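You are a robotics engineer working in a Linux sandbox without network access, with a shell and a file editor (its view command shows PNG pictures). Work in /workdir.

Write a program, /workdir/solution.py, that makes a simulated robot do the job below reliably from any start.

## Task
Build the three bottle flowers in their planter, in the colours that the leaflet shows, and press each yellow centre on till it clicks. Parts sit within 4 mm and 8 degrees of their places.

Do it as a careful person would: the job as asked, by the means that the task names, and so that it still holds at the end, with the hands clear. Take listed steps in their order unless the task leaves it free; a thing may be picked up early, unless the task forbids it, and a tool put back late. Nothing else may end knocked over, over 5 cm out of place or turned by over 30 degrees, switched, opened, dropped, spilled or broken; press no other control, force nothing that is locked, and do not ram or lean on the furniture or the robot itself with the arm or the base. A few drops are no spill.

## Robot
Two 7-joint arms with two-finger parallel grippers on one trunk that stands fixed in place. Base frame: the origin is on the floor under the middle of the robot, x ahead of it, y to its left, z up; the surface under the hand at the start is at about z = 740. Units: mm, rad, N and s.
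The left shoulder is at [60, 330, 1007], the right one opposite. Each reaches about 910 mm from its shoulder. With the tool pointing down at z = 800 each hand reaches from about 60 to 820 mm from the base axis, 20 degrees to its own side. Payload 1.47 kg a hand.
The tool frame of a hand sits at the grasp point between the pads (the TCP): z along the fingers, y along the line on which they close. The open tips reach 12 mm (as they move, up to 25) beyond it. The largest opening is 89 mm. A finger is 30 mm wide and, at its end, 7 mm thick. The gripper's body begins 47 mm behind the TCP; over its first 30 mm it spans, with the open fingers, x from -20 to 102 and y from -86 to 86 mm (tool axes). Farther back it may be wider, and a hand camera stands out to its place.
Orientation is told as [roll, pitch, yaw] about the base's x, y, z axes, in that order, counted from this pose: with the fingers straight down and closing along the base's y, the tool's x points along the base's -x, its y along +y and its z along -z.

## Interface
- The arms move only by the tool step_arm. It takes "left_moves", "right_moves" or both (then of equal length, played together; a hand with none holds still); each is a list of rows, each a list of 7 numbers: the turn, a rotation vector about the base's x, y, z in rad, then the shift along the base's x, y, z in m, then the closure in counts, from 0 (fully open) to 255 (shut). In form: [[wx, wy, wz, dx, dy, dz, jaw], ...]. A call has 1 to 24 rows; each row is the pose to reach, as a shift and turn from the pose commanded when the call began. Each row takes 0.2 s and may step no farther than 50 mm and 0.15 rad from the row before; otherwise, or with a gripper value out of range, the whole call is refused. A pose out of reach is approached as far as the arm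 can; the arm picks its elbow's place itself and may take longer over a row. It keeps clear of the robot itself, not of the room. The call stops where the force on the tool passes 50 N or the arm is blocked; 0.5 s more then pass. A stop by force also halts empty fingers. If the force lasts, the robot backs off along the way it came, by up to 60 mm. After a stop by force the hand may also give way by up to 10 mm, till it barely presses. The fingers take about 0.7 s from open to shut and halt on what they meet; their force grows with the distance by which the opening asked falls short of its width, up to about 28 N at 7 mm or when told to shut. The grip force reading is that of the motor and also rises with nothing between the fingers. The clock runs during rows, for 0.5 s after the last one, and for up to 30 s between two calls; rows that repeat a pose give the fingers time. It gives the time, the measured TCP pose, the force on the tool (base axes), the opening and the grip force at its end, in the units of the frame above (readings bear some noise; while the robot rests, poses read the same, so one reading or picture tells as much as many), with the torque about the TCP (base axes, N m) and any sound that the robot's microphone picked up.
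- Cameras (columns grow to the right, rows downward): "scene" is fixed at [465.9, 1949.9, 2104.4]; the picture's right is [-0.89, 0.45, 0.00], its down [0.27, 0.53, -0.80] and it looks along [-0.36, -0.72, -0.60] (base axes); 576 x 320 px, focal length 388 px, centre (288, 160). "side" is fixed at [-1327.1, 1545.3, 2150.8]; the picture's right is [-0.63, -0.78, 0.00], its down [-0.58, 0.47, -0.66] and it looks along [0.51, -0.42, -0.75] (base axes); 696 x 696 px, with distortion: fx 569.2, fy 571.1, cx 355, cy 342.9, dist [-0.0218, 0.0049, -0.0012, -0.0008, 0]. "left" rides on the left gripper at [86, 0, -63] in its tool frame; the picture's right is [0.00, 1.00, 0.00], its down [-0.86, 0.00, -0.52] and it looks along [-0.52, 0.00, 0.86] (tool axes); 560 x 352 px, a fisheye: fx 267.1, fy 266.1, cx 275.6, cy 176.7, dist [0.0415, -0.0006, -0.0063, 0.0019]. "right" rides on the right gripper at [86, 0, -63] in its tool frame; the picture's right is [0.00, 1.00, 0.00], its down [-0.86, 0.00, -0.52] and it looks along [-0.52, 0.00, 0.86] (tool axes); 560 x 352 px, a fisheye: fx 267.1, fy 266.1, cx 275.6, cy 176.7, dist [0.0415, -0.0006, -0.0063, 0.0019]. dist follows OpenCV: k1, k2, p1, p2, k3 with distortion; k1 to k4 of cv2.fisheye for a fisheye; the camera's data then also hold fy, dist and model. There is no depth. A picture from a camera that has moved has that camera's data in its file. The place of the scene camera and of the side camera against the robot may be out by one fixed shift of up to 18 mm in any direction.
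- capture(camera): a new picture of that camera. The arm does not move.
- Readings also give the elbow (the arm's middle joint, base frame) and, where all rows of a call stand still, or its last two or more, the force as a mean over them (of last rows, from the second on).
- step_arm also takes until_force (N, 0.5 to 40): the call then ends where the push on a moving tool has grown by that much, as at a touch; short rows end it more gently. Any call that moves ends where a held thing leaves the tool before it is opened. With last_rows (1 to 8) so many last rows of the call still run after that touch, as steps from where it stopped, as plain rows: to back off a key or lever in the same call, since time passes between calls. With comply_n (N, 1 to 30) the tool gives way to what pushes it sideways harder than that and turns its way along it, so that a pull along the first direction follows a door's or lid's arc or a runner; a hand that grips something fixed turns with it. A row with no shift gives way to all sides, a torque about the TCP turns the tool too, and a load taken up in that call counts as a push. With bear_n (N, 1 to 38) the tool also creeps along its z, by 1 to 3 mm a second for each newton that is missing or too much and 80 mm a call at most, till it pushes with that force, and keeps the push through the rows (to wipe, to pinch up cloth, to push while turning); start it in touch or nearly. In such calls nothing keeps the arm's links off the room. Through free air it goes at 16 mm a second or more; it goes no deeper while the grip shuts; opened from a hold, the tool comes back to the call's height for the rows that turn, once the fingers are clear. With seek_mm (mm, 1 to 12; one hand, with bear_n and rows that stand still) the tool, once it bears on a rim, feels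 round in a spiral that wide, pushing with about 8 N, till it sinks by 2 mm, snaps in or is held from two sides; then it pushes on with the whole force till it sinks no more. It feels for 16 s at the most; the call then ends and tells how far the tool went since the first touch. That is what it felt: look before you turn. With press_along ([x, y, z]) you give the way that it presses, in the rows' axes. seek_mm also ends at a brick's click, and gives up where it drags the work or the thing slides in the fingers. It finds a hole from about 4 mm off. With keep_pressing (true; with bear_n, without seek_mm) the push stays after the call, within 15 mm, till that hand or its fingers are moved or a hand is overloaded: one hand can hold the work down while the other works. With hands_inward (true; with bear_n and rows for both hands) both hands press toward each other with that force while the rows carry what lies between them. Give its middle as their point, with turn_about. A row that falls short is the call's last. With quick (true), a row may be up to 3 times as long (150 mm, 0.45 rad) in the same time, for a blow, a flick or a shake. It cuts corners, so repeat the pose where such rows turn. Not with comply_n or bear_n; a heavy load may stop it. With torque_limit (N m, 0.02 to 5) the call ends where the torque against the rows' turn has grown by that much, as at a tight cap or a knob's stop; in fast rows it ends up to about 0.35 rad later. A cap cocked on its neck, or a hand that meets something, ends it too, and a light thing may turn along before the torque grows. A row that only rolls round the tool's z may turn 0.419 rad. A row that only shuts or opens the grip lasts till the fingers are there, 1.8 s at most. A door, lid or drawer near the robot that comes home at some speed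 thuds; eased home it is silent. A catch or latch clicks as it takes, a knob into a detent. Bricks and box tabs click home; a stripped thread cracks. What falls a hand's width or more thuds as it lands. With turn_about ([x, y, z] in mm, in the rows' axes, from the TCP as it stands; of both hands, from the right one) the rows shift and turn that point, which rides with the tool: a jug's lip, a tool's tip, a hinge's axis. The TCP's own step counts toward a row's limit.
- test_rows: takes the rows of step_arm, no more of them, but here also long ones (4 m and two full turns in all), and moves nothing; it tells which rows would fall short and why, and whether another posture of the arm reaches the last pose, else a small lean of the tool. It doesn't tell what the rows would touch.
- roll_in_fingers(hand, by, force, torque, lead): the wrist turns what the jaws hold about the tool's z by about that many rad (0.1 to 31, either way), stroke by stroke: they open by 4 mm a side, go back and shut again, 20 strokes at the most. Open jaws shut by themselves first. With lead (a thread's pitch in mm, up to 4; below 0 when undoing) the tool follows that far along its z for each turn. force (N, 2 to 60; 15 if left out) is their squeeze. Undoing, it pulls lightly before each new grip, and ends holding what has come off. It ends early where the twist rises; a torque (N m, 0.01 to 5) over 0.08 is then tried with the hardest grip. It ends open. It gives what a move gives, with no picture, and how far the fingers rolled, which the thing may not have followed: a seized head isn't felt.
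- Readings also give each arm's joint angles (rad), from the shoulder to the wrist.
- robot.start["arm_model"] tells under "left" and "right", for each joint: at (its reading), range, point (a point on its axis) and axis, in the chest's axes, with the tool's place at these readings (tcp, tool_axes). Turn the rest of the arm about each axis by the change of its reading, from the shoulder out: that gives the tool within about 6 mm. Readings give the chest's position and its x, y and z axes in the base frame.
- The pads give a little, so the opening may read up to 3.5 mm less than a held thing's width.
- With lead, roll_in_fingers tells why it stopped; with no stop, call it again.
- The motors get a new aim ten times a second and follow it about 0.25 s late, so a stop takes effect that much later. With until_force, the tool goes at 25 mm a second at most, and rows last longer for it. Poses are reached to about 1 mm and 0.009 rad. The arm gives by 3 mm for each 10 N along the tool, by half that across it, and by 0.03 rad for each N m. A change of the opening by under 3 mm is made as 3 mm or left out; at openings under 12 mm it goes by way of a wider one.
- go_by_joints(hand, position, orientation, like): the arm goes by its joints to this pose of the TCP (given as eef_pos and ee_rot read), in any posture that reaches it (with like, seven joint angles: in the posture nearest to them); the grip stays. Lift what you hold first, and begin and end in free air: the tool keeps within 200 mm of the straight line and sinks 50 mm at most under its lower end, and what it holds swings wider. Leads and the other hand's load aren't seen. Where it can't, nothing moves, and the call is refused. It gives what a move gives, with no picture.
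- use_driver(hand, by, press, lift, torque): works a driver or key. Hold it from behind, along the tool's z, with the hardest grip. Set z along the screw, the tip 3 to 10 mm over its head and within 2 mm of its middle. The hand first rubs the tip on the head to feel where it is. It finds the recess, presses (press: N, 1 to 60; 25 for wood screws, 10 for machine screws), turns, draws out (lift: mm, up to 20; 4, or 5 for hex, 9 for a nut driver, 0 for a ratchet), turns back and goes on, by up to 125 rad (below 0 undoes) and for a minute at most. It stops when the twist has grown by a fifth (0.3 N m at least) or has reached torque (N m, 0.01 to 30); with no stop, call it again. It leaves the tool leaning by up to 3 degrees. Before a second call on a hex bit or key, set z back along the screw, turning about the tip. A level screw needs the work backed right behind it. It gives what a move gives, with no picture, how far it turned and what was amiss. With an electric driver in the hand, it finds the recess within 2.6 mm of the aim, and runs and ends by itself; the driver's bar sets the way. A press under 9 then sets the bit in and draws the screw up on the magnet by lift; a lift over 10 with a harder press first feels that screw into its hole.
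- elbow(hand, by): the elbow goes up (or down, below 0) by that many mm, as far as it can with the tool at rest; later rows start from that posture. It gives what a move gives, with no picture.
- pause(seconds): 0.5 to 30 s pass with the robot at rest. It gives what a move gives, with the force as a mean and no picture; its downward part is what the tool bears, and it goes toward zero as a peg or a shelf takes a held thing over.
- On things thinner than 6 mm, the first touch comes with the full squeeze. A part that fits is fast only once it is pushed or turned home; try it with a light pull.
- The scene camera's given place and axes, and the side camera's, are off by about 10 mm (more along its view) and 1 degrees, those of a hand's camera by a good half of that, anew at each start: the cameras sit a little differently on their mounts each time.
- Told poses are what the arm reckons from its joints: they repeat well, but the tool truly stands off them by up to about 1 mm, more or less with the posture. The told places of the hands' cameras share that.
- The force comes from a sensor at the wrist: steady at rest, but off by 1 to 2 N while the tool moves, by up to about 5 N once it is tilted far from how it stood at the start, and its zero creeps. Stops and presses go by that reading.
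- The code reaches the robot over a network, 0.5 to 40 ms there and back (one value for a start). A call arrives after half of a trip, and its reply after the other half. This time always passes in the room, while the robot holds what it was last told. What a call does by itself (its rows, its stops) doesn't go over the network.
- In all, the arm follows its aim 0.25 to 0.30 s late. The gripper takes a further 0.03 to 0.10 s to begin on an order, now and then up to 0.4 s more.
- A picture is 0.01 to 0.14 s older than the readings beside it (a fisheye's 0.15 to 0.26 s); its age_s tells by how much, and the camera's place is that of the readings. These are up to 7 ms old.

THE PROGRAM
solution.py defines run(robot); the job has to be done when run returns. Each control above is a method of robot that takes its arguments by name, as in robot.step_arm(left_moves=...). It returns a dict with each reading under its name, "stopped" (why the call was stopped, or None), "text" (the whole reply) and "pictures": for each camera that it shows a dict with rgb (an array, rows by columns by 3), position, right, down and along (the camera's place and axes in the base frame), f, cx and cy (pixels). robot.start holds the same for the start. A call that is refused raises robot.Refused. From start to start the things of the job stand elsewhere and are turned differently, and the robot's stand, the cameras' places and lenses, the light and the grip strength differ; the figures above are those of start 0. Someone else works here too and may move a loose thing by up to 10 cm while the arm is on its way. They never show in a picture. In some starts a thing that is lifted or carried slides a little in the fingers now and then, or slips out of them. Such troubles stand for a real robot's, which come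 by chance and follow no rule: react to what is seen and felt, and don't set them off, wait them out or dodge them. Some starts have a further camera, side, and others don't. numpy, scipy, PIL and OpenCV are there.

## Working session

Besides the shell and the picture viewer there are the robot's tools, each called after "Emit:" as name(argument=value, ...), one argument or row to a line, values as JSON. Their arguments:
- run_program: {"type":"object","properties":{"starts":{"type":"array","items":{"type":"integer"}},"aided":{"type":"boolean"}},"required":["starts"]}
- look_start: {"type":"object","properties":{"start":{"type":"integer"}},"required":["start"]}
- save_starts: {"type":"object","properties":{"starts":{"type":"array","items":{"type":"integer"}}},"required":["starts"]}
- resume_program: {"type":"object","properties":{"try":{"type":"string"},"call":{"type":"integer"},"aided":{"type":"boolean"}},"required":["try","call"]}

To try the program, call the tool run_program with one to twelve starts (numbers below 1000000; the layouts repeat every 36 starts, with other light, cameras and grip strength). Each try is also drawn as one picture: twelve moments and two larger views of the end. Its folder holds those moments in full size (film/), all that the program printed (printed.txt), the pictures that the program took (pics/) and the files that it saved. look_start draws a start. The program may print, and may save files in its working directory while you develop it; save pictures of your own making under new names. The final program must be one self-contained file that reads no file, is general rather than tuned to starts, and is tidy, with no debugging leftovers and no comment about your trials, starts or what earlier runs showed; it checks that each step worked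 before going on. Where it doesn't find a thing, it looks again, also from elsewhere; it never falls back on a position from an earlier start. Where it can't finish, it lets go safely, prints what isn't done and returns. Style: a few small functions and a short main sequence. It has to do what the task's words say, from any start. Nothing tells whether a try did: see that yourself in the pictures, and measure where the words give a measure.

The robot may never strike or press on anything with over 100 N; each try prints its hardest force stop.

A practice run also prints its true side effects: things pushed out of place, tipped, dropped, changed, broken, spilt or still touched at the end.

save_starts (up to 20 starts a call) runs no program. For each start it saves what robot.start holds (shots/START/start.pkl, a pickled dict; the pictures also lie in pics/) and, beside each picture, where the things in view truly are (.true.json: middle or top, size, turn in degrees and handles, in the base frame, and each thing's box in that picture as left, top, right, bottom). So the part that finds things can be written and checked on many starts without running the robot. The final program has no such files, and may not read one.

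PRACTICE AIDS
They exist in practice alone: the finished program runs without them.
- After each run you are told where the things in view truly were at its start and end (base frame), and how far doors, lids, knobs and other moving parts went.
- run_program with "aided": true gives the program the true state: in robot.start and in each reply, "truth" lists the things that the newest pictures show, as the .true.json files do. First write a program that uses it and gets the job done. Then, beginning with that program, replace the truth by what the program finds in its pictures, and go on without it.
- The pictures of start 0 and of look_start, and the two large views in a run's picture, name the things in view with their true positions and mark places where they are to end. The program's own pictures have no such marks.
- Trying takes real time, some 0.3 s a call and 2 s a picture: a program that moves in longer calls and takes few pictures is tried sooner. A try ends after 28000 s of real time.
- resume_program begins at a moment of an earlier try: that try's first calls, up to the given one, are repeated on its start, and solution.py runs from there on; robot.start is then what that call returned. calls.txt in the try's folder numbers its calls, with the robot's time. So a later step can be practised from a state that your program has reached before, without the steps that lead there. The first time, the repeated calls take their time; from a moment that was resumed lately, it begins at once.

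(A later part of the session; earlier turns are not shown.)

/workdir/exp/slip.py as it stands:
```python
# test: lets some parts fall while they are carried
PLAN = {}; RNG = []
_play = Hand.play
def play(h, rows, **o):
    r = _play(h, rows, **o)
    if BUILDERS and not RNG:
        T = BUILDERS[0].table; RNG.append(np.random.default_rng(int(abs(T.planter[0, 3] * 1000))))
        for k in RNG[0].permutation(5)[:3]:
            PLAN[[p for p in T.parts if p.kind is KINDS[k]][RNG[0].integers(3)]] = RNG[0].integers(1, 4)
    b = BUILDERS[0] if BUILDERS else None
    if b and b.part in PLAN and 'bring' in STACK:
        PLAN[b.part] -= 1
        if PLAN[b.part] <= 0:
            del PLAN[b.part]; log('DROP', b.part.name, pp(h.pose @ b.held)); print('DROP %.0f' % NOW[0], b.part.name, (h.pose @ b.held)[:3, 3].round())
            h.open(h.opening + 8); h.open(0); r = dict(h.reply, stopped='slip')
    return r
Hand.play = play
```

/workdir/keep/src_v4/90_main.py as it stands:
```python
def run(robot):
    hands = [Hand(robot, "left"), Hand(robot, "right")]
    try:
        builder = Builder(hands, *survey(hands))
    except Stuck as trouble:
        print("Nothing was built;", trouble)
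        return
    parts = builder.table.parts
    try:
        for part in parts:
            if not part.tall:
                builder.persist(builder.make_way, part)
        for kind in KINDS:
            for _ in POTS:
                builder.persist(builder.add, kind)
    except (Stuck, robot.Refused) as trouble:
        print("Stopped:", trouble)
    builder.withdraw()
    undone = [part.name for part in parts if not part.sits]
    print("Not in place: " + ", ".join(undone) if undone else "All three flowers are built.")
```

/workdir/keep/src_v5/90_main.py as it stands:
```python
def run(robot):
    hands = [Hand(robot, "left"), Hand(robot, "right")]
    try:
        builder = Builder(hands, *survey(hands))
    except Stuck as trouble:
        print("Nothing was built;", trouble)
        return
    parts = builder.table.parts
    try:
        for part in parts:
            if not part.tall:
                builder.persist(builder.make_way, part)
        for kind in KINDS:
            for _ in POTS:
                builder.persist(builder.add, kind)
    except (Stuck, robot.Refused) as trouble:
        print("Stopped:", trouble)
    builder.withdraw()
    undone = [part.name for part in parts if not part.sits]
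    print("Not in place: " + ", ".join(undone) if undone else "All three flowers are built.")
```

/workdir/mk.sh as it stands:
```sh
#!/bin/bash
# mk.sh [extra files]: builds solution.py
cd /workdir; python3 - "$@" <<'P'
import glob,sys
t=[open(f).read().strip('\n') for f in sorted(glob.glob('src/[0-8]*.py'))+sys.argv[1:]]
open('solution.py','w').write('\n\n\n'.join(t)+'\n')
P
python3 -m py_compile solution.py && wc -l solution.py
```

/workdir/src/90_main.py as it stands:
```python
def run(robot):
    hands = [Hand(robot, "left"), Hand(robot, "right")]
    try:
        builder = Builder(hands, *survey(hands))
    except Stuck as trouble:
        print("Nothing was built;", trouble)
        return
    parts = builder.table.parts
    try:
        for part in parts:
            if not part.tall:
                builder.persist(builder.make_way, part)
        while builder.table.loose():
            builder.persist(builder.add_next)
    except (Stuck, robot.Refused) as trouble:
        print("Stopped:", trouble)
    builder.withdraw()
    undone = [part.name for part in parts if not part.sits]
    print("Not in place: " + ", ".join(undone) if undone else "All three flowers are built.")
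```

```bash
cd /workdir; ./mk.sh src/90_main.py exp/debug.py exp/slip.py
```

```text
1802 solution.py
```

Emit:
run_program(
  starts=[111,116,118,119,120,121,122,123],
)

```text
start 111: the program ran to its end; ended at 1358 s after 732 calls; force stops 0; side effects: none; picture: runs/023_start111/film.png
truly, at the start (base frame, mm): plaster planter middle [600.0, 4.0, 780.0], turned -85.0 degrees; flower stem middle [469.0, -413.0, 826.0], turned -94.0 degrees; leaf sleeve middle [468.0, -330.0, 787.0], turned -94.0 degrees; large petal ring middle [763.0, 468.0, 749.0], turned 7.0 degrees; small petal ring middle [481.0, 177.0, 758.0], turned 95.0 degrees; flower stem middle [554.0, -419.0, 826.0], turned -94.0 degrees; leaf sleeve middle [560.0, -337.0, 787.0], turned -94.0 degrees; large petal ring middle [610.0, 528.0, 749.0], turned -67.0 degrees; small petal ring middle [724.0, -96.0, 749.0], turned -111.0 degrees; flower stem middle [639.0, -425.0, 826.0], turned -94.0 degrees; leaf sleeve middle [652.0, -343.0, 787.0], turned -94.0 degrees; large petal ring middle [626.0, 360.0, 759.0], turned -111.0 degrees; small petal ring middle [488.0, 324.0, 758.0], turned 100.0 degrees; flower centre middle [472.0, 58.0, 747.0], turned -129.0 degrees; flower centre middle [443.0, -58.0, 747.0], turned -178.0 degrees; flower centre middle [700.0, -213.0, 756.0], turned 106.0 degrees
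truly, at the end (base frame, mm): plaster planter middle [600.0, 4.0, 780.0], turned -85.0 degrees; flower stem middle [608.0, -90.0, 833.0], turned -73.0 degrees; leaf sleeve middle [601.0, 3.0, 858.0], turned -60.0 degrees; large petal ring middle [592.0, 97.0, 885.0], turned -26.0 degrees; small petal ring middle [592.0, 99.0, 904.0], turned 88.0 degrees; flower stem middle [600.0, 4.0, 867.0], turned -73.0 degrees; leaf sleeve middle [608.0, -91.0, 824.0], turned -60.0 degrees; large petal ring middle [601.0, 3.0, 905.0], turned -86.0 degrees; small petal ring middle [600.0, 2.0, 924.0], turned -131.0 degrees; flower stem middle [592.0, 98.0, 847.0], turned -73.0 degrees; leaf sleeve middle [592.0, 97.0, 838.0], turned -60.0 degrees; large petal ring middle [608.0, -90.0, 871.0], turned 155.0 degrees; small petal ring middle [609.0, -91.0, 890.0], turned -56.0 degrees; flower centre middle [592.0, 98.0, 921.0], turned -140.0 degrees; flower centre middle [601.0, 3.0, 941.0], turned 173.0 degrees; flower centre middle [608.0, -90.0, 907.0], turned 102.0 degrees
DROP 357 green sleeve [ 622. -134.  924.]
heard 359 thud
Going on after a setback: the green sleeve has slipped out of the fingers
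Going on after a setback: the green sleeve had to be set right first
Going on after a setback: the green sleeve had to be set right first
Going on after a setback: the red large ring is not where it was
DROP 773 pink large ring [608. 528. 922.]
heard 775 thud
Going on after a setback: the pink large ring has slipped out of the fingers
DROP 1084 orange small ring [489. 161. 954.]
heard 1086 thud
Going on after a setback: the orange small ring has slipped out of the fingers
All three flowers are built.
real 1928 cpu 236 pics 173

start 116: the program ran to its end; ended at 1258 s after 718 calls; force stops 0; side effects: none; picture: runs/023_start116/film.png
truly, at the start (base frame, mm): plaster planter middle [489.0, -102.0, 780.0], turned -85.0 degrees; flower stem middle [405.0, -495.0, 826.0], turned -90.0 degrees; leaf sleeve middle [398.0, -413.0, 787.0], turned -90.0 degrees; large petal ring middle [691.0, 221.0, 749.0], turned -43.0 degrees; small petal ring middle [508.0, 347.0, 749.0], turned 24.0 degrees; flower stem middle [490.0, -495.0, 826.0], turned -90.0 degrees; leaf sleeve middle [490.0, -413.0, 787.0], turned -90.0 degrees; large petal ring middle [313.0, 256.0, 750.0], turned 31.0 degrees; small petal ring middle [597.0, -87.0, 749.0], turned -2.0 degrees; flower stem middle [575.0, -495.0, 826.0], turned -90.0 degrees; leaf sleeve middle [582.0, -413.0, 787.0], turned -90.0 degrees; large petal ring middle [483.0, 256.0, 758.0], turned -92.0 degrees; small petal ring middle [478.0, 126.0, 758.0], turned -92.0 degrees; flower centre middle [346.0, -110.0, 747.0], turned -48.0 degrees; flower centre middle [398.0, -604.0, 747.0], turned -88.0 degrees; flower centre middle [784.0, -401.0, 747.0], turned 110.0 degrees
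truly, at the end (base frame, mm): plaster planter middle [489.0, -102.0, 780.0], turned -85.0 degrees; flower stem middle [489.0, -102.0, 867.0], turned -108.0 degrees; leaf sleeve middle [497.0, -197.0, 824.0], turned -59.0 degrees; large petal ring middle [482.0, -8.0, 885.0], turned -86.0 degrees; small petal ring middle [484.0, -8.0, 904.0], turned 16.0 degrees; flower stem middle [496.0, -196.0, 833.0], turned -71.0 degrees; leaf sleeve middle [482.0, -9.0, 838.0], turned -61.0 degrees; large petal ring middle [489.0, -102.0, 905.0], turned 35.0 degrees; small petal ring middle [491.0, -102.0, 924.0], turned 21.0 degrees; flower stem middle [482.0, -8.0, 847.0], turned -50.0 degrees; leaf sleeve middle [489.0, -103.0, 858.0], turned -60.0 degrees; large petal ring middle [497.0, -195.0, 871.0], turned -144.0 degrees; small petal ring middle [496.0, -196.0, 890.0], turned -125.0 degrees; flower centre middle [497.0, -195.0, 907.0], turned -85.0 degrees; flower centre middle [482.0, -8.0, 921.0], turned -89.0 degrees; flower centre middle [489.0, -103.0, 941.0], turned 133.0 degrees
DROP 116 green stem [429. -76. 856.]
heard 119 thud
Going on after a setback: the green stem has slipped out of the fingers
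DROP 580 red large ring [479. 237. 965.]
heard 581 thud
Going on after a setback: the red large ring has slipped out of the fingers
Going on after a setback: the purple large ring is not where it was
DROP 1070 yellow centre [ 594. -248.  974.]
heard 1072 thud
Going on after a setback: the yellow centre has slipped out of the fingers
All three flowers are built.
real 1762 cpu 189 pics 163

start 118: the program ran to its end; ended at 2144 s after 1052 calls; force stops 0; side effects: none; picture: runs/023_start118/film.png
truly, at the start (base frame, mm): plaster planter middle [626.0, -66.0, 780.0], turned -76.0 degrees; flower stem middle [577.0, -472.0, 826.0], turned -88.0 degrees; leaf sleeve middle [567.0, -390.0, 787.0], turned -88.0 degrees; large petal ring middle [847.0, 239.0, 749.0], turned 92.0 degrees; small petal ring middle [534.0, 428.0, 749.0], turned 119.0 degrees; flower stem middle [662.0, -468.0, 826.0], turned -88.0 degrees; leaf sleeve middle [659.0, -386.0, 787.0], turned -88.0 degrees; large petal ring middle [503.0, 311.0, 758.0], turned 76.0 degrees; small petal ring middle [442.0, 221.0, 749.0], turned 71.0 degrees; flower stem middle [747.0, -465.0, 826.0], turned -88.0 degrees; leaf sleeve middle [750.0, -382.0, 787.0], turned -88.0 degrees; large petal ring middle [726.0, 464.0, 749.0], turned 103.0 degrees; small petal ring middle [761.0, 40.0, 749.0], turned 113.0 degrees; flower centre middle [484.0, 11.0, 747.0], turned -135.0 degrees; flower centre middle [741.0, -179.0, 747.0], turned -144.0 degrees; flower centre middle [461.0, -291.0, 747.0], turned -32.0 degrees
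truly, at the end (base frame, mm): plaster planter middle [626.0, -66.0, 780.0], turned -76.0 degrees; flower stem middle [626.0, -66.0, 867.0], turned -85.0 degrees; leaf sleeve middle [627.0, -67.0, 858.0], turned -51.0 degrees; large petal ring middle [847.0, 239.0, 749.0], turned 92.0 degrees; small petal ring middle [534.0, 428.0, 749.0], turned 119.0 degrees; flower stem middle [603.0, 25.0, 847.0], turned 67.0 degrees; leaf sleeve middle [650.0, -159.0, 824.0], turned -50.0 degrees; large petal ring middle [503.0, 311.0, 758.0], turned 76.0 degrees; small petal ring middle [442.0, 221.0, 749.0], turned 71.0 degrees; flower stem middle [649.0, -158.0, 833.0], turned -66.0 degrees; leaf sleeve middle [625.0, -310.0, 758.0], turned -34.0 degrees; large petal ring middle [726.0, 464.0, 749.0], turned 103.0 degrees; small petal ring middle [761.0, 40.0, 749.0], turned 113.0 degrees; flower centre middle [484.0, 11.0, 747.0], turned -135.0 degrees; flower centre middle [724.0, -264.0, 756.0], turned -86.0 degrees; flower centre middle [461.0, -291.0, 747.0], turned -32.0 degrees
Going on after a setback: the fingers missed the yellow centre
DROP 217 green stem [ 597. -178.  865.]
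heard 219 thud
Going on after a setback: the green stem has slipped out of the fingers
DROP 556 green sleeve [ 742. -365.  953.]
heard 558 thud
Going on after a setback: the green sleeve has slipped out of the fingers
Going on after a setback: the green sleeve had to be set right first
Going on after a setback: the green sleeve had to be set right first
Going on after a setback: the green sleeve had to be set right first
Going on after a setback: the green sleeve had to be set right first
Going on after a setback: the green sleeve had to be set right first
Going on after a setback: the green sleeve had to be set right first
Going on after a setback: the green sleeve had to be set right first
Going on after a setback: the green sleeve had to be set right first
Going on after a setback: the green sleeve had to be set right first
Going on after a setback: the green sleeve had to be set right first
Going on after a setback: the green sleeve had to be set right first
Going on after a setback: the green sleeve had to be set right first
Going on after a setback: the green sleeve had to be set right first
Going on after a setback: the green sleeve had to be set right first
Going on after a setback: the green sleeve had to be set right first
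Stopped: too many setbacks
Not in place: green sleeve, red large ring, pink large ring, purple large ring, blue small ring, white small ring, orange small ring, yellow centre, yellow centre, yellow centre
real 2822 cpu 729 pics 225

start 119: the program ran to its end; ended at 1493 s after 797 calls; force stops 0; side effects: none; picture: runs/023_start119/film.png
truly, at the start (base frame, mm): plaster planter middle [504.0, -78.0, 780.0], turned -89.0 degrees; flower stem middle [400.0, -499.0, 826.0], turned -89.0 degrees; leaf sleeve middle [391.0, -417.0, 787.0], turned -89.0 degrees; large petal ring middle [376.0, -29.0, 749.0], turned 24.0 degrees; small petal ring middle [621.0, 52.0, 749.0], turned 105.0 degrees; flower stem middle [485.0, -497.0, 826.0], turned -89.0 degrees; leaf sleeve middle [483.0, -415.0, 787.0], turned -89.0 degrees; large petal ring middle [385.0, 332.0, 758.0], turned 108.0 degrees; small petal ring middle [638.0, 353.0, 750.0], turned -171.0 degrees; flower stem middle [570.0, -495.0, 826.0], turned -89.0 degrees; leaf sleeve middle [575.0, -413.0, 787.0], turned -89.0 degrees; large petal ring middle [363.0, 143.0, 758.0], turned -133.0 degrees; small petal ring middle [537.0, 372.0, 749.0], turned 140.0 degrees; flower centre middle [739.0, -407.0, 747.0], turned -174.0 degrees; flower centre middle [401.0, -190.0, 747.0], turned 52.0 degrees; flower centre middle [626.0, -153.0, 747.0], turned -29.0 degrees
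truly, at the end (base frame, mm): plaster planter middle [504.0, -78.0, 780.0], turned -89.0 degrees; flower stem middle [504.0, -79.0, 867.0], turned -98.0 degrees; leaf sleeve middle [507.0, -173.0, 824.0], turned -58.0 degrees; large petal ring middle [502.0, 16.0, 885.0], turned 30.0 degrees; small petal ring middle [502.0, 18.0, 904.0], turned 86.0 degrees; flower stem middle [506.0, -172.0, 833.0], turned -54.0 degrees; leaf sleeve middle [502.0, 15.0, 838.0], turned -68.0 degrees; large petal ring middle [505.0, -79.0, 905.0], turned 31.0 degrees; small petal ring middle [503.0, -78.0, 924.0], turned 157.0 degrees; flower stem middle [502.0, 16.0, 847.0], turned -121.0 degrees; leaf sleeve middle [505.0, -79.0, 858.0], turned -64.0 degrees; large petal ring middle [506.0, -172.0, 871.0], turned -86.0 degrees; small petal ring middle [504.0, -172.0, 890.0], turned 161.0 degrees; flower centre middle [505.0, -79.0, 941.0], turned -148.0 degrees; flower centre middle [502.0, 16.0, 921.0], turned 53.0 degrees; flower centre middle [506.0, -172.0, 907.0], turned -68.0 degrees
DROP 310 green sleeve [496.  71. 968.]
heard 312 thud
Going on after a setback: the green sleeve has slipped out of the fingers
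Going on after a setback: the green sleeve had to be set right first
Going on after a setback: the fingers missed the green sleeve
Going on after a setback: the green sleeve had to be set right first
DROP 866 purple large ring [445.  30. 954.]
Going on after a setback: the purple large ring has slipped out of the fingers
DROP 1091 blue small ring [519.   6. 991.]
heard 1092 thud
Going on after a setback: the blue small ring has slipped out of the fingers
All three flowers are built.
real 2082 cpu 288 pics 182

start 120: the program ran to its end; ended at 749 s after 398 calls; force stops 0; side effects: none; picture: runs/023_start120/film.png
truly, at the start (base frame, mm): plaster planter middle [525.0, -114.0, 780.0], turned -100.0 degrees; flower stem middle [411.0, -516.0, 826.0], turned -93.0 degrees; leaf sleeve middle [409.0, -433.0, 787.0], turned -93.0 degrees; large petal ring middle [768.0, 259.0, 749.0], turned 169.0 degrees; small petal ring middle [632.0, 161.0, 749.0], turned 97.0 degrees; flower stem middle [496.0, -520.0, 826.0], turned -93.0 degrees; leaf sleeve middle [500.0, -438.0, 787.0], turned -93.0 degrees; large petal ring middle [353.0, 193.0, 758.0], turned 105.0 degrees; small petal ring middle [563.0, 73.0, 758.0], turned 115.0 degrees; flower stem middle [581.0, -525.0, 826.0], turned -93.0 degrees; leaf sleeve middle [592.0, -444.0, 787.0], turned -93.0 degrees; large petal ring middle [560.0, 385.0, 749.0], turned 145.0 degrees; small petal ring middle [307.0, 91.0, 750.0], turned -124.0 degrees; flower centre middle [337.0, -485.0, 747.0], turned 116.0 degrees; flower centre middle [357.0, -374.0, 753.0], turned -91.0 degrees; flower centre middle [666.0, -18.0, 747.0], turned -14.0 degrees
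truly, at the end (base frame, mm): plaster planter middle [526.0, -114.0, 780.0], turned -101.0 degrees; flower stem middle [525.0, -114.0, 867.0], turned -89.0 degrees; leaf sleeve middle [509.0, -208.0, 824.0], turned -75.0 degrees; large petal ring middle [543.0, -22.0, 885.0], turned 139.0 degrees; small petal ring middle [632.0, 161.0, 749.0], turned 97.0 degrees; flower stem middle [509.0, -206.0, 833.0], turned -132.0 degrees; leaf sleeve middle [544.0, -23.0, 838.0], turned -76.0 degrees; large petal ring middle [480.0, -41.0, 753.0], turned 61.0 degrees; small petal ring middle [563.0, 73.0, 758.0], turned 115.0 degrees; flower stem middle [543.0, -22.0, 847.0], turned -64.0 degrees; leaf sleeve middle [526.0, -115.0, 858.0], turned -76.0 degrees; large petal ring middle [509.0, -207.0, 871.0], turned 19.0 degrees; small petal ring middle [307.0, 91.0, 750.0], turned -124.0 degrees; flower centre middle [337.0, -485.0, 747.0], turned 116.0 degrees; flower centre middle [357.0, -374.0, 753.0], turned -92.0 degrees; flower centre middle [666.0, -18.0, 747.0], turned -14.0 degrees
DROP 483 pink large ring [497. -66. 973.]
heard 484 thud
Going on after a setback: the pink large ring has slipped out of the fingers
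Going on after a setback: the pink large ring has slipped out of the fingers
Stopped: the pink large ring is out of reach
Not in place: pink large ring, blue small ring, white small ring, orange small ring, yellow centre, yellow centre, yellow centre
real 1076 cpu 135 pics 98

start 121: the program ran to its end; ended at 1284 s after 731 calls; force stops 0; side effects: none; picture: runs/023_start121/film.png
truly, at the start (base frame, mm): plaster planter middle [496.0, 51.0, 780.0], turned -96.0 degrees; flower stem middle [405.0, -345.0, 826.0], turned -90.0 degrees; leaf sleeve middle [398.0, -263.0, 787.0], turned -90.0 degrees; large petal ring middle [616.0, 81.0, 749.0], turned -86.0 degrees; small petal ring middle [325.0, 144.0, 749.0], turned 104.0 degrees; flower stem middle [490.0, -345.0, 826.0], turned -90.0 degrees; leaf sleeve middle [490.0, -263.0, 787.0], turned -90.0 degrees; large petal ring middle [368.0, 498.0, 751.0], turned -8.0 degrees; small petal ring middle [412.0, 327.0, 758.0], turned -80.0 degrees; flower stem middle [575.0, -345.0, 826.0], turned -90.0 degrees; leaf sleeve middle [582.0, -263.0, 787.0], turned -90.0 degrees; large petal ring middle [549.0, 309.0, 758.0], turned -53.0 degrees; small petal ring middle [518.0, 514.0, 749.0], turned 93.0 degrees; flower centre middle [637.0, -142.0, 753.0], turned -37.0 degrees; flower centre middle [627.0, -73.0, 747.0], turned 121.0 degrees; flower centre middle [452.0, -435.0, 747.0], turned -134.0 degrees
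truly, at the end (base frame, mm): plaster planter middle [497.0, 51.0, 780.0], turned -97.0 degrees; flower stem middle [507.0, 145.0, 847.0], turned -48.0 degrees; leaf sleeve middle [497.0, 51.0, 858.0], turned -70.0 degrees; large petal ring middle [507.0, 145.0, 885.0], turned -40.0 degrees; small petal ring middle [506.0, 146.0, 904.0], turned 150.0 degrees; flower stem middle [497.0, 52.0, 867.0], turned -13.0 degrees; leaf sleeve middle [487.0, -43.0, 824.0], turned -71.0 degrees; large petal ring middle [498.0, 52.0, 905.0], turned -36.0 degrees; small petal ring middle [496.0, 51.0, 924.0], turned -138.0 degrees; flower stem middle [486.0, -42.0, 833.0], turned -81.0 degrees; leaf sleeve middle [507.0, 144.0, 838.0], turned -72.0 degrees; large petal ring middle [487.0, -42.0, 871.0], turned 25.0 degrees; small petal ring middle [488.0, -40.0, 890.0], turned 78.0 degrees; flower centre middle [487.0, -42.0, 907.0], turned -14.0 degrees; flower centre middle [498.0, 52.0, 941.0], turned 122.0 degrees; flower centre middle [507.0, 145.0, 921.0], turned -136.0 degrees
DROP 166 green stem [470.  42. 849.]
Going on after a setback: the green stem is not on its flower
DROP 766 white small ring [495. 152. 972.]
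heard 767 thud
Going on after a setback: the white small ring has slipped out of the fingers
DROP 1184 yellow centre [ 451. -435.  960.]
heard 1185 thud
Going on after a setback: the yellow centre has slipped out of the fingers
All three flowers are built.
real 1801 cpu 168 pics 158

start 122: the program ran to its end; ended at 534 s after 349 calls; force stops 0; side effects: none; picture: runs/023_start122/film.png
truly, at the start (base frame, mm): plaster planter middle [486.0, 30.0, 780.0], turned -85.0 degrees; flower stem middle [423.0, -338.0, 826.0], turned -90.0 degrees; leaf sleeve middle [416.0, -256.0, 787.0], turned -90.0 degrees; large petal ring middle [689.0, 551.0, 749.0], turned 75.0 degrees; small petal ring middle [329.0, 170.0, 749.0], turned 84.0 degrees; flower stem middle [508.0, -338.0, 826.0], turned -90.0 degrees; leaf sleeve middle [508.0, -256.0, 787.0], turned -90.0 degrees; large petal ring middle [341.0, 328.0, 755.0], turned -64.0 degrees; small petal ring middle [443.0, 519.0, 749.0], turned -177.0 degrees; flower stem middle [593.0, -338.0, 826.0], turned -90.0 degrees; leaf sleeve middle [600.0, -256.0, 787.0], turned -90.0 degrees; large petal ring middle [490.0, 422.0, 758.0], turned -90.0 degrees; small petal ring middle [632.0, 114.0, 749.0], turned 63.0 degrees; flower centre middle [384.0, 62.0, 747.0], turned 11.0 degrees; flower centre middle [408.0, -68.0, 747.0], turned -65.0 degrees; flower centre middle [542.0, -424.0, 747.0], turned 13.0 degrees
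truly, at the end (base frame, mm): plaster planter middle [486.0, 30.0, 780.0], turned -85.0 degrees; flower stem middle [486.0, 80.0, 760.0], turned -93.0 degrees; leaf sleeve middle [416.0, -256.0, 787.0], turned -90.0 degrees; large petal ring middle [689.0, 551.0, 749.0], turned 75.0 degrees; small petal ring middle [329.0, 170.0, 749.0], turned 84.0 degrees; flower stem middle [508.0, -338.0, 826.0], turned -90.0 degrees; leaf sleeve middle [508.0, -256.0, 787.0], turned -90.0 degrees; large petal ring middle [341.0, 328.0, 755.0], turned -64.0 degrees; small petal ring middle [443.0, 519.0, 749.0], turned -177.0 degrees; flower stem middle [593.0, -338.0, 826.0], turned -90.0 degrees; leaf sleeve middle [600.0, -256.0, 787.0], turned -90.0 degrees; large petal ring middle [490.0, 422.0, 758.0], turned -90.0 degrees; small petal ring middle [632.0, 114.0, 749.0], turned 63.0 degrees; flower centre middle [384.0, 62.0, 747.0], turned 11.0 degrees; flower centre middle [408.0, -68.0, 747.0], turned -65.0 degrees; flower centre middle [542.0, -424.0, 747.0], turned 13.0 degrees
DROP 117 green stem [440.  71. 855.]
heard 118 thud
Going on after a setback: the green stem has slipped out of the fingers
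Going on after a setback: the arm did not get there
Going on after a setback: the arm did not get there
Going on after a setback: the arm did not get there
Going on after a setback: the arm did not get there
Going on after a setback: the arm did not get there
Going on after a setback: the arm did not get there
Going on after a setback: the arm did not get there
Going on after a setback: the arm did not get there
Going on after a setback: the arm did not get there
Going on after a setback: the arm did not get there
Going on after a setback: the arm did not get there
Going on after a setback: the arm did not get there
Going on after a setback: the arm did not get there
Going on after a setback: the arm did not get there
Stopped: too many setbacks
Not in place: green stem, green stem, green stem, green sleeve, green sleeve, green sleeve, red large ring, pink large ring, purple large ring, blue small ring, white small ring, orange small ring, yellow centre, yellow centre, yellow centre
real 694 cpu 60 pics 31

start 123: the program ran to its end; ended at 3384 s after 1730 calls; force stops 0; side effects: none; picture: runs/023_start123/film.png
truly, at the start (base frame, mm): plaster planter middle [390.0, -122.0, 780.0], turned -81.0 degrees; flower stem middle [305.0, -495.0, 826.0], turned -90.0 degrees; leaf sleeve middle [298.0, -413.0, 787.0], turned -90.0 degrees; large petal ring middle [683.0, 398.0, 749.0], turned -51.0 degrees; small petal ring middle [522.0, -22.0, 749.0], turned -92.0 degrees; flower stem middle [390.0, -495.0, 826.0], turned -90.0 degrees; leaf sleeve middle [390.0, -413.0, 787.0], turned -90.0 degrees; large petal ring middle [274.0, 350.0, 751.0], turned 125.0 degrees; small petal ring middle [294.0, 243.0, 758.0], turned 12.0 degrees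; flower stem middle [475.0, -495.0, 826.0], turned -90.0 degrees; leaf sleeve middle [482.0, -413.0, 787.0], turned -90.0 degrees; large petal ring middle [389.0, 349.0, 751.0], turned -93.0 degrees; small petal ring middle [571.0, 229.0, 749.0], turned -11.0 degrees; flower centre middle [350.0, -426.0, 756.0], turned -16.0 degrees; flower centre middle [508.0, -114.0, 747.0], turned -71.0 degrees; flower centre middle [387.0, -552.0, 747.0], turned 100.0 degrees
truly, at the end (base frame, mm): plaster planter middle [387.0, -124.0, 780.0], turned -81.0 degrees; flower stem middle [372.0, -31.0, 847.0], turned -116.0 degrees; leaf sleeve middle [387.0, -124.0, 858.0], turned -55.0 degrees; large petal ring middle [683.0, 398.0, 749.0], turned -51.0 degrees; small petal ring middle [522.0, -22.0, 749.0], turned -92.0 degrees; flower stem middle [387.0, -123.0, 867.0], turned 158.0 degrees; leaf sleeve middle [341.0, -198.0, 755.0], turned 48.0 degrees; large petal ring middle [274.0, 351.0, 751.0], turned 125.0 degrees; small petal ring middle [294.0, 243.0, 758.0], turned 12.0 degrees; flower stem middle [401.0, -217.0, 833.0], turned -43.0 degrees; leaf sleeve middle [402.0, -217.0, 824.0], turned -55.0 degrees; large petal ring middle [388.0, 349.0, 751.0], turned -94.0 degrees; small petal ring middle [571.0, 229.0, 749.0], turned -11.0 degrees; flower centre middle [350.0, -426.0, 756.0], turned -16.0 degrees; flower centre middle [508.0, -114.0, 747.0], turned -71.0 degrees; flower centre middle [387.0, -552.0, 747.0], turned 100.0 degrees
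DROP 220 green stem [ 352. -149.  835.]
heard 222 thud
Going on after a setback: the green stem has slipped out of the fingers
Going on after a setback: the arm did not get there
Going on after a setback: the arm did not get there
Going on after a setback: the arm did not get there
Going on after a setback: the arm did not get there
Going on after a setback: the arm did not get there
Going on after a setback: the arm did not get there
Going on after a setback: the green stem had to be set right first
DROP 1430 green sleeve [ 389. -163.  940.]
heard 1432 thud
Going on after a setback: the green sleeve has slipped out of the fingers
Going on after a setback: the green sleeve had to be set right first
Going on after a setback: the green sleeve had to be set right first
Going on after a setback: the green sleeve had to be set right first
Going on after a setback: the green sleeve had to be set right first
Going on after a setback: the green sleeve had to be set right first
Going on after a setback: the green sleeve had to be set right first
Going on after a setback: the green sleeve had to be set right first
Going on after a setback: the green sleeve had to be set right first
Going on after a setback: the green sleeve had to be set right first
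Going on after a setback: the green sleeve had to be set right first
Going on after a setback: the green sleeve had to be set right first
Going on after a setback: the green sleeve had to be set right first
Going on after a setback: the green sleeve had to be set right first
Going on after a setback: the green sleeve had to be set right first
Going on after a setback: the green sleeve had to be set right first
Stopped: too many setbacks
Not in place: green sleeve, red large ring, pink large ring, purple large ring, blue small ring, white small ring, orange small ring, yellow centre, yellow centre, yellow centre
real 4175 cpu 679 pics 243
```

```bash
cd /workdir; cat lg.sh show.py; grep -n "SETBACK\|search\|rearrange\|put_aside\|drag\|settle" runs/023_start118/log.txt | awk -F: '$1>0' | sed -n '/DROP/,$p' | head -5; awk '$1>=556 && $1<=900' runs/023_start118/log.txt | grep -v " pic " | grep -v "^ *[0-9]* \(\. \)*[lr] \[" | cut -c1-170 | head -90
```

```text
#!/bin/bash
# lg.sh run from_time to_time
awk -v a=${2:-0} -v b=${3:-99999} '$1>=a && $1<=b' runs/$1/log.txt | sed -E 's/stopped in row ([0-9]+) \((left|right) hand\): the force on the tool changed.*as.*heard/TOUCH\1 heard/; s/stopped in row ([0-9]+) \((left|right) hand\): the force on the tool changed.*/TOUCH\1/; s/ elb[0-9]+ j6 [0-9.-]+//; s/(\. )+//; s/ +/ /g; s/\[ /[/g; s/ \]/]/g' | cut -c1-140
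# show.py run idx... : sheet of pictures
import sys,pickle,cv2,numpy as np
S=pickle.load(open(f'runs/{sys.argv[1]}/shots.pkl','rb'))
ims=[]
for i in map(int,sys.argv[2:]):
    im=np.ascontiguousarray(S[i]['pic']['rgb'][...,::-1]).copy(); cv2.putText(im,str(i)+' '+S[i]['name'][-30:],(5,18),0,.5,(0,255,255),1); ims.append(im)
n=2 if len(ims)<=4 else 3
while len(ims)%n: ims.append(ims[0]*0)
cv2.imwrite('v/a.png',np.vstack([np.hstack(ims[k:k+n]) for k in range(0,len(ims),n)]))
  556 . . . DROP green sleeve [ 741.9 -364.6  953.2] ax[0.2 0.9] yaw -86
  560 . . . SETBACK the green sleeve has slipped out of the fingers
  560 . . SETBACK the green sleeve has slipped out of the fingers
  560 . SETBACK the green sleeve has slipped out of the fingers
  560 search green sleeve
  560 . look_for green sleeve
  572 . . settle ['green'] [ 727.6 -292.8  758.9] ax[-1.  0. -0.] yaw -92 d [44.5 -2.5 13.9] share 0.64
  572 . look_for green sleeve
  600 . . settle ['green'] [ 727.8 -292.8  758.3] ax[-1.  0. -0.] yaw -90 d [43.5 -1.4 13.3] share 0.53
  600 add_next
  600 . fetch green sleeve 1
  614 . . inspect green sleeve
  627 . . . settle ['green'] [ 568.  -389.2  749.4] ax[-0.3  0.4] yaw -87 d [-0.6 -0.3  0.1] share 0.78
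  627 . . . fit ['green'] [ 568.  -389.2  749.4] ax[-0.3  0.4] yaw -87 d [0. 0. 0.] share 0.79
  627 . . grip green sleeve
  636 . . fit ['green'] [-27.   -0.5  81.4] ax[ 0.3  0.  -0.9] yaw 158 d [-0.6  0.2 -2.1] share 0.82
  636 . . settle ['green'] [-26.9  -0.5  80.6] ax[ 0.3  0.  -0.9] yaw 160 d [ 0.1 -0.  -0.8] share 0.85
  636 . . fit ['green'] [-27.   -0.5  81.4] ax[ 0.3  0.  -0.9] yaw 158 d [0. 0. 0.] share 0.82
  636 . put_on 1
  636 . . bring 1
  642 . . . settle ['green'] [-26.6  -0.5  80.2] ax[ 0.3  0.  -0.9] yaw 159 d [ 0.4  0.  -1.2] share 0.78
  642 . . . fit ['green'] [-27.   -0.5  81.4] ax[ 0.3  0.  -0.9] yaw 158 d [0. 0. 0.] share 0.72
  644 . . . settle ['green'] [-26.6  -0.4  80.3] ax[ 0.3  0.  -0.9] yaw 159 d [ 0.3  0.1 -1. ] share 0.76
  644 . . . fit ['green'] [-27.   -0.5  81.4] ax[ 0.3  0.  -0.9] yaw 158 d [0. 0. 0.] share 0.75
  644 . . . fit ['soil', 'clay'] [627.  -66.5 740. ] ax[0. 0.] yaw -76 d [-0.   0.3 -0.2] share 0.86
  644 . . . fit ['yellow'] [626.9 -66.3 789.7] ax[0. 0.] yaw -76 d [-0.1  0.1 -0.2] share 0.93
  644 . . thread 18
  646 . . . settle ['green'] [-26.6  -0.3  80.3] ax[ 0.3  0.  -0.9] yaw 158 d [ 0.3  0.1 -1.1] share 0.68
  646 . . . fit ['green'] [-27.   -0.5  81.4] ax[ 0.3  0.  -0.9] yaw 158 d [0. 0. 0.] share 0.62
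  653 . . lower
  662 . . . let_go
  666 . . adjust green sleeve 1
  666 . . . sits green sleeve
  666 . . . . settle ['green'] [628.1 -67.  821.1] ax[-0.1 -0.1] yaw -51 d [ 1.1 -0.5  1.2] share 0.71
  666 add_next
  666 . rearrange green sleeve
  666 . . fetch green sleeve
  668 . . . look_for green sleeve
  687 . . . . settle ['green'] [ 727.9 -293.   758.3] ax[-1.  0. -0.] yaw -91 d [41.4 -0.6 13.3] share 0.64
  687 . . . grip green sleeve
  711 . . . fit ['green'] [58.8 -0.4 35.3] ax[-1.   0.  -0.2] yaw 90 d [-0.2 -0.9 -2.5] share 0.43
  711 . . . settle ['green'] [58.8 -0.4 35.3] ax[-1.   0.  -0.2] yaw 90 d [-0.2 -0.9 -2.5] share 0.43
  711 . . . fit ['green'] [59.   0.6 37.8] ax[-1.   0.  -0.3] yaw 91 d [0. 0. 0.] share 0.11
  711 . . put_aside
  722 . . . let_go
  725 . SETBACK the green sleeve had to be set right first
  725 search green sleeve
  725 . look_for green sleeve
  739 . . settle ['green'] [ 644.  -277.2  759.1] ax[-0.5 -0.8 -0. ] yaw -30 d [18.6 30.9 14.1] share 0.62
  739 . look_for green sleeve
  767 . . settle ['green'] [ 644.1 -277.4  759. ] ax[-0.5 -0.8 -0. ] yaw -31 d [19.2 30.9 14. ] share 0.62
  767 add_next
  767 . rearrange green sleeve
  767 . . fetch green sleeve
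  779 . . . look_for green sleeve
  794 . . . . settle ['green'] [ 644.  -277.3  758.6] ax[-0.5 -0.8 -0. ] yaw -31 d [19.3 31.  13.6] share 0.63
  794 . . . grip green sleeve
  818 . . . fit ['green'] [50.9 -1.  54.7] ax[-0.9  0.  -0.5] yaw 90 d [ 0.7  0.1 -2.9] share 0.49
  818 . . . settle ['green'] [50.6 -1.1 55.9] ax[-0.9  0.  -0.5] yaw 110 d [-0.3 -0.1  1.2] share 0.55
  818 . . . fit ['green'] [50.9 -1.  54.7] ax[-0.9  0.  -0.5] yaw 90 d [0. 0. 0.] share 0.50
  818 . . put_aside
  826 . . . let_go
  829 . SETBACK the green sleeve had to be set right first
  829 search green sleeve
  829 . look_for green sleeve
  842 . . settle ['green'] [ 646.2 -278.1  759.5] ax[-0.5 -0.8 -0.1] yaw -31 d [18.8 30.7 14.5] share 0.64
  842 . look_for green sleeve
  869 . . settle ['green'] [ 646.3 -277.9  758.9] ax[-0.5 -0.8 -0.1] yaw -32 d [19.4 30.7 13.9] share 0.62
  869 add_next
  869 . rearrange green sleeve
  869 . . fetch green sleeve
  883 . . . look_for green sleeve
  899 . . . . settle ['green'] [ 646.4 -278.2  758.9] ax[-0.5 -0.8 -0.1] yaw -32 d [19.4 30.7 13.9] share 0.62
  899 . . . grip green sleeve
```

```bash
cd /workdir; ./lg.sh 023_start122 115 260 | grep -v " pic " | head -90
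```

```text
 115 r [428.3 -202. 987.6] h-39 l18 F [-0.3 0. -0.1] w 8.0 
 117 r [441.5 71.1 987.9] h-16 l17 F [-0.5 -0.2 0.] w 8.0 
 117 DROP green stem [440.5 70.8 854.7] ax[0.3 0.2] yaw 38
 118 r [441.4 70.9 988.1] h-16 l17 F [-0.6 -0.3 0.] w 16.7 heard: thud
 120 r [441.5 70.9 988.1] h-16 l17 F [-0.6 -0.3 0.2] w 0.0 
 120 r [441.5 70.9 988.2] h-16 l17 F [-0.7 -0.3 0.] w 0.0 
 120 SETBACK the green stem has slipped out of the fingers
 120 SETBACK the green stem has slipped out of the fingers
 120 SETBACK the green stem has slipped out of the fingers
 120 search green stem
 120 look_for green stem
 123 r [392.7 72.1 983.3] h1 l20 F [-0.4 -0.3 0.1] w 0.0 
 126 r [292.4 191.6 982.2] h1 l48 F [-0.8 -0.4 0.5] w 0.0 
 127 r [292.4 191.6 981.9] h1 l48 F [-0.8 -0.4 0.4] w 0.0 
 129 r [291.5 191.1 1182.2] h1 l48 F [-1. -0.5 0.3] w 0.0 
 130 r [292.2 191.4 1199.8] h1 l48 F [-1. -0.2 0.5] w 0.0 
 132 r [291.1 193. 1199.9] h1 l49 F [-1. -0.4 0.3] w 0.0 
 134 r [289.8 193.6 1037.] h1 l49 F [-1.4 -0.3 1.] w 0.0 
 135 r [289.5 193. 986.1] h1 l49 F [-1. -0.4 0.6] w 0.0 
 136 r [289.5 193. 986.6] h1 l49 F [-1.1 -0.4 0.5] w 0.0 
 138 r [289.9 192.9 1181.2] h1 l49 F [-0.8 -0.1 0.2] w 0.0 
 140 r [290.1 193. 1199.9] h1 l49 F [-1. -0.5 0.3] w 0.0 
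 140 r [290.1 192.9 1199.8] h1 l49 F [-0.9 -0.4 0.3] w 0.0 
 142 r [290.6 193.4 1037.2] h1 l49 F [-1. -0.6 0.3] w 0.0 
 143 r [291.6 193.2 985.] h0 l49 F [-1.1 -0.3 0.4] w 0.0 
 144 r [291.2 193.3 985.7] h0 l49 F [-1. -0.3 0.6] w 0.0 
 146 r [290.7 193.4 1180.7] h1 l48 F [-0.8 -0.1 -0.1] w 0.0 
 148 r [291. 193. 1199.2] h0 l49 F [-0.6 -0.5 0.5] w 0.0 
 148 r [290.9 193.1 1200.4] h0 l49 F [-0.8 -0.5 0.3] w 0.0 
 148 SETBACK the arm did not get there
 148 SETBACK the arm did not get there
 148 search green stem
 148 look_for green stem
 151 r [392.3 72.1 1146.] h1 l20 F [-0.7 -0.3 0.5] w 0.0 
 153 r [392.6 72.1 982.6] h1 l20 F [-0.8 -0.1 0.1] w 0.0 
 156 r [292.2 191.8 982.4] h1 l48 F [-0.8 -0.4 0.4] w 0.0 
 157 r [292.3 191.9 982.4] h1 l48 F [-0.9 -0.3 0.5] w 0.0 
 159 r [291.7 191.7 1181.9] h1 l48 F [-0.8 -0.1 0.7] w 0.0 
 160 r [292.1 191.4 1200.1] h1 l48 F [-1.2 -0.4 0.5] w 0.0 
 161 r [290.2 193.2 1200.] h0 l48 F [-0.5 -0.2 0.8] w 0.0 
 163 r [290.8 192.9 1036.9] h1 l49 F [-0.8 -0.3 0.4] w 0.0 
 164 r [291.1 192.5 986.5] h1 l49 F [-0.9 -0.4 0.5] w 0.0 
 165 r [290.9 192.7 986.8] h1 l49 F [-0.8 -0.3 0.6] w 0.0 
 167 r [290.9 193. 1181.6] h1 l49 F [-0.9 -0.3 0.4] w 0.0 
 168 r [290.8 192.7 1200.] h1 l49 F [-0.8 -0.2 0.3] w 0.0 
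 169 r [290.9 192.6 1200.] h1 l49 F [-0.9 -0.1 0.4] w 0.0 
 171 r [290.6 193.4 1037.7] h0 l48 F [-1. -0.1 0.7] w 0.0 
 172 r [290.2 193.4 988.4] h0 l48 F [-1. -0.1 0.6] w 0.0 
 173 r [290.1 193.9 988.4] h0 l48 F [-1. -0.1 0.6] w 0.0 
 175 r [290. 193.8 1181.4] h1 l48 F [-0.9 0.1 0.2] w 0.0 
 176 r [290.1 193. 1200.1] h0 l48 F [-0.9 -0.1 0.2] w 0.0 
 177 r [290.2 192.9 1199.9] h0 l48 F [-0.8 -0.2 0.4] w 0.0 
 177 SETBACK the arm did not get there
 177 SETBACK the arm did not get there
 177 search green stem
 177 look_for green stem
 180 r [393.5 72.1 1146.4] h1 l21 F [-0.8 -0.6 0.] w 0.0 
 182 r [393.2 72.7 983.4] h1 l21 F [-0.7 -0.1 0.1] w 0.0 
 184 r [290.8 192.5 983.3] h0 l48 F [-1.3 0. 0.4] w 0.0 
 186 r [291. 192.4 983.4] h0 l48 F [-1.1 0. 0.3] w 0.0 
 188 r [291.2 191.8 1180.7] h0 l48 F [-0.9 0. 0.2] w 0.0 
 189 r [291.2 193. 1200.2] h0 l48 F [-0.8 -0.6 0.2] w 0.0 
 190 r [290.1 193. 1200.2] h1 l49 F [-0.8 -0.4 0.6] w 0.0 
 192 r [290.3 193.4 1037.2] h0 l48 F [-1.1 -0.3 0.6] w 0.0 
 193 r [291.1 193.1 986.5] h0 l49 F [-1.1 -0.3 0.5] w 0.0 
 194 r [291. 193.2 986.8] h0 l49 F [-1.1 -0.3 0.6] w 0.0 
 196 r [290.6 193.1 1180.9] h0 l48 F [-0.7 -0.1 0.] w 0.0 
 197 r [291.2 193.3 1200.1] h0 l49 F [-0.8 -0.5 0.5] w 0.0 
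 198 r [291.2 193.3 1200.1] h0 l49 F [-0.8 -0.3 0.6] w 0.0 
 200 r [290.3 193.1 1037.] h1 l49 F [-1.4 -0.1 0.7] w 0.0 
 201 r [290.7 192.8 986.4] h1 l49 F [-0.9 -0.2 0.3] w 0.0 
 202 r [290.5 193. 986.9] h1 l49 F [-1. -0.3 0.6] w 0.0 
 204 r [289.7 192.6 1181.] h1 l49 F [-1.3 -0.4 0.5] w 0.0 
 205 r [290.4 192.7 1199.5] h1 l49 F [-0.8 -0.4 0.6] w 0.0 
 206 r [290.4 192.7 1199.5] h1 l49 F [-0.9 -0.5 0.5] w 0.0 
 206 SETBACK the arm did not get there
 206 SETBACK the arm did not get there
 206 search green stem
 206 look_for green stem
 209 r [392.8 72.8 1145.8] h1 l20 F [-0.4 -0.2 0.1] w 0.0 
 211 r [392.7 73.6 983.6] h1 l20 F [-0.6 -0.1 0.2] w 0.0 
 214 r [291.3 192.7 983.5] h0 l49 F [-0.8 -0.3 0.6] w 0.0 
 214 r [291.5 192.4 983.5] h0 l49 F [-0.7 -0.4 0.5] w 0.0 
 216 r [291.5 191.7 1180.8] h0 l48 F [-0.8 -0.4 0.1] w 0.0 
 218 r [291.4 191.5 1200.1] h0 l48 F [-0.9 -0.5 0.6] w 0.0 
 218 r [290.6 193.5 1200.] h0 l48 F [-1.1 -0.3 0.6] w 0.0 
 220 r [290.3 192.9 1037.1] h1 l49 F [-1.1 0.1 0.4] w 0.0 
 222 r [290.4 192.7 988.3] h1 l49 F [-0.7 -0.5 0.4] w 0.0 
 222 r [290.3 192.7 988.3] h1 l49 F [-0.7 -0.4 0.3] w 0.0 
 224 r [290.2 192.3 1181.5] h1 l49 F [-0.6 -0.2 0.6] w 0.0 
```

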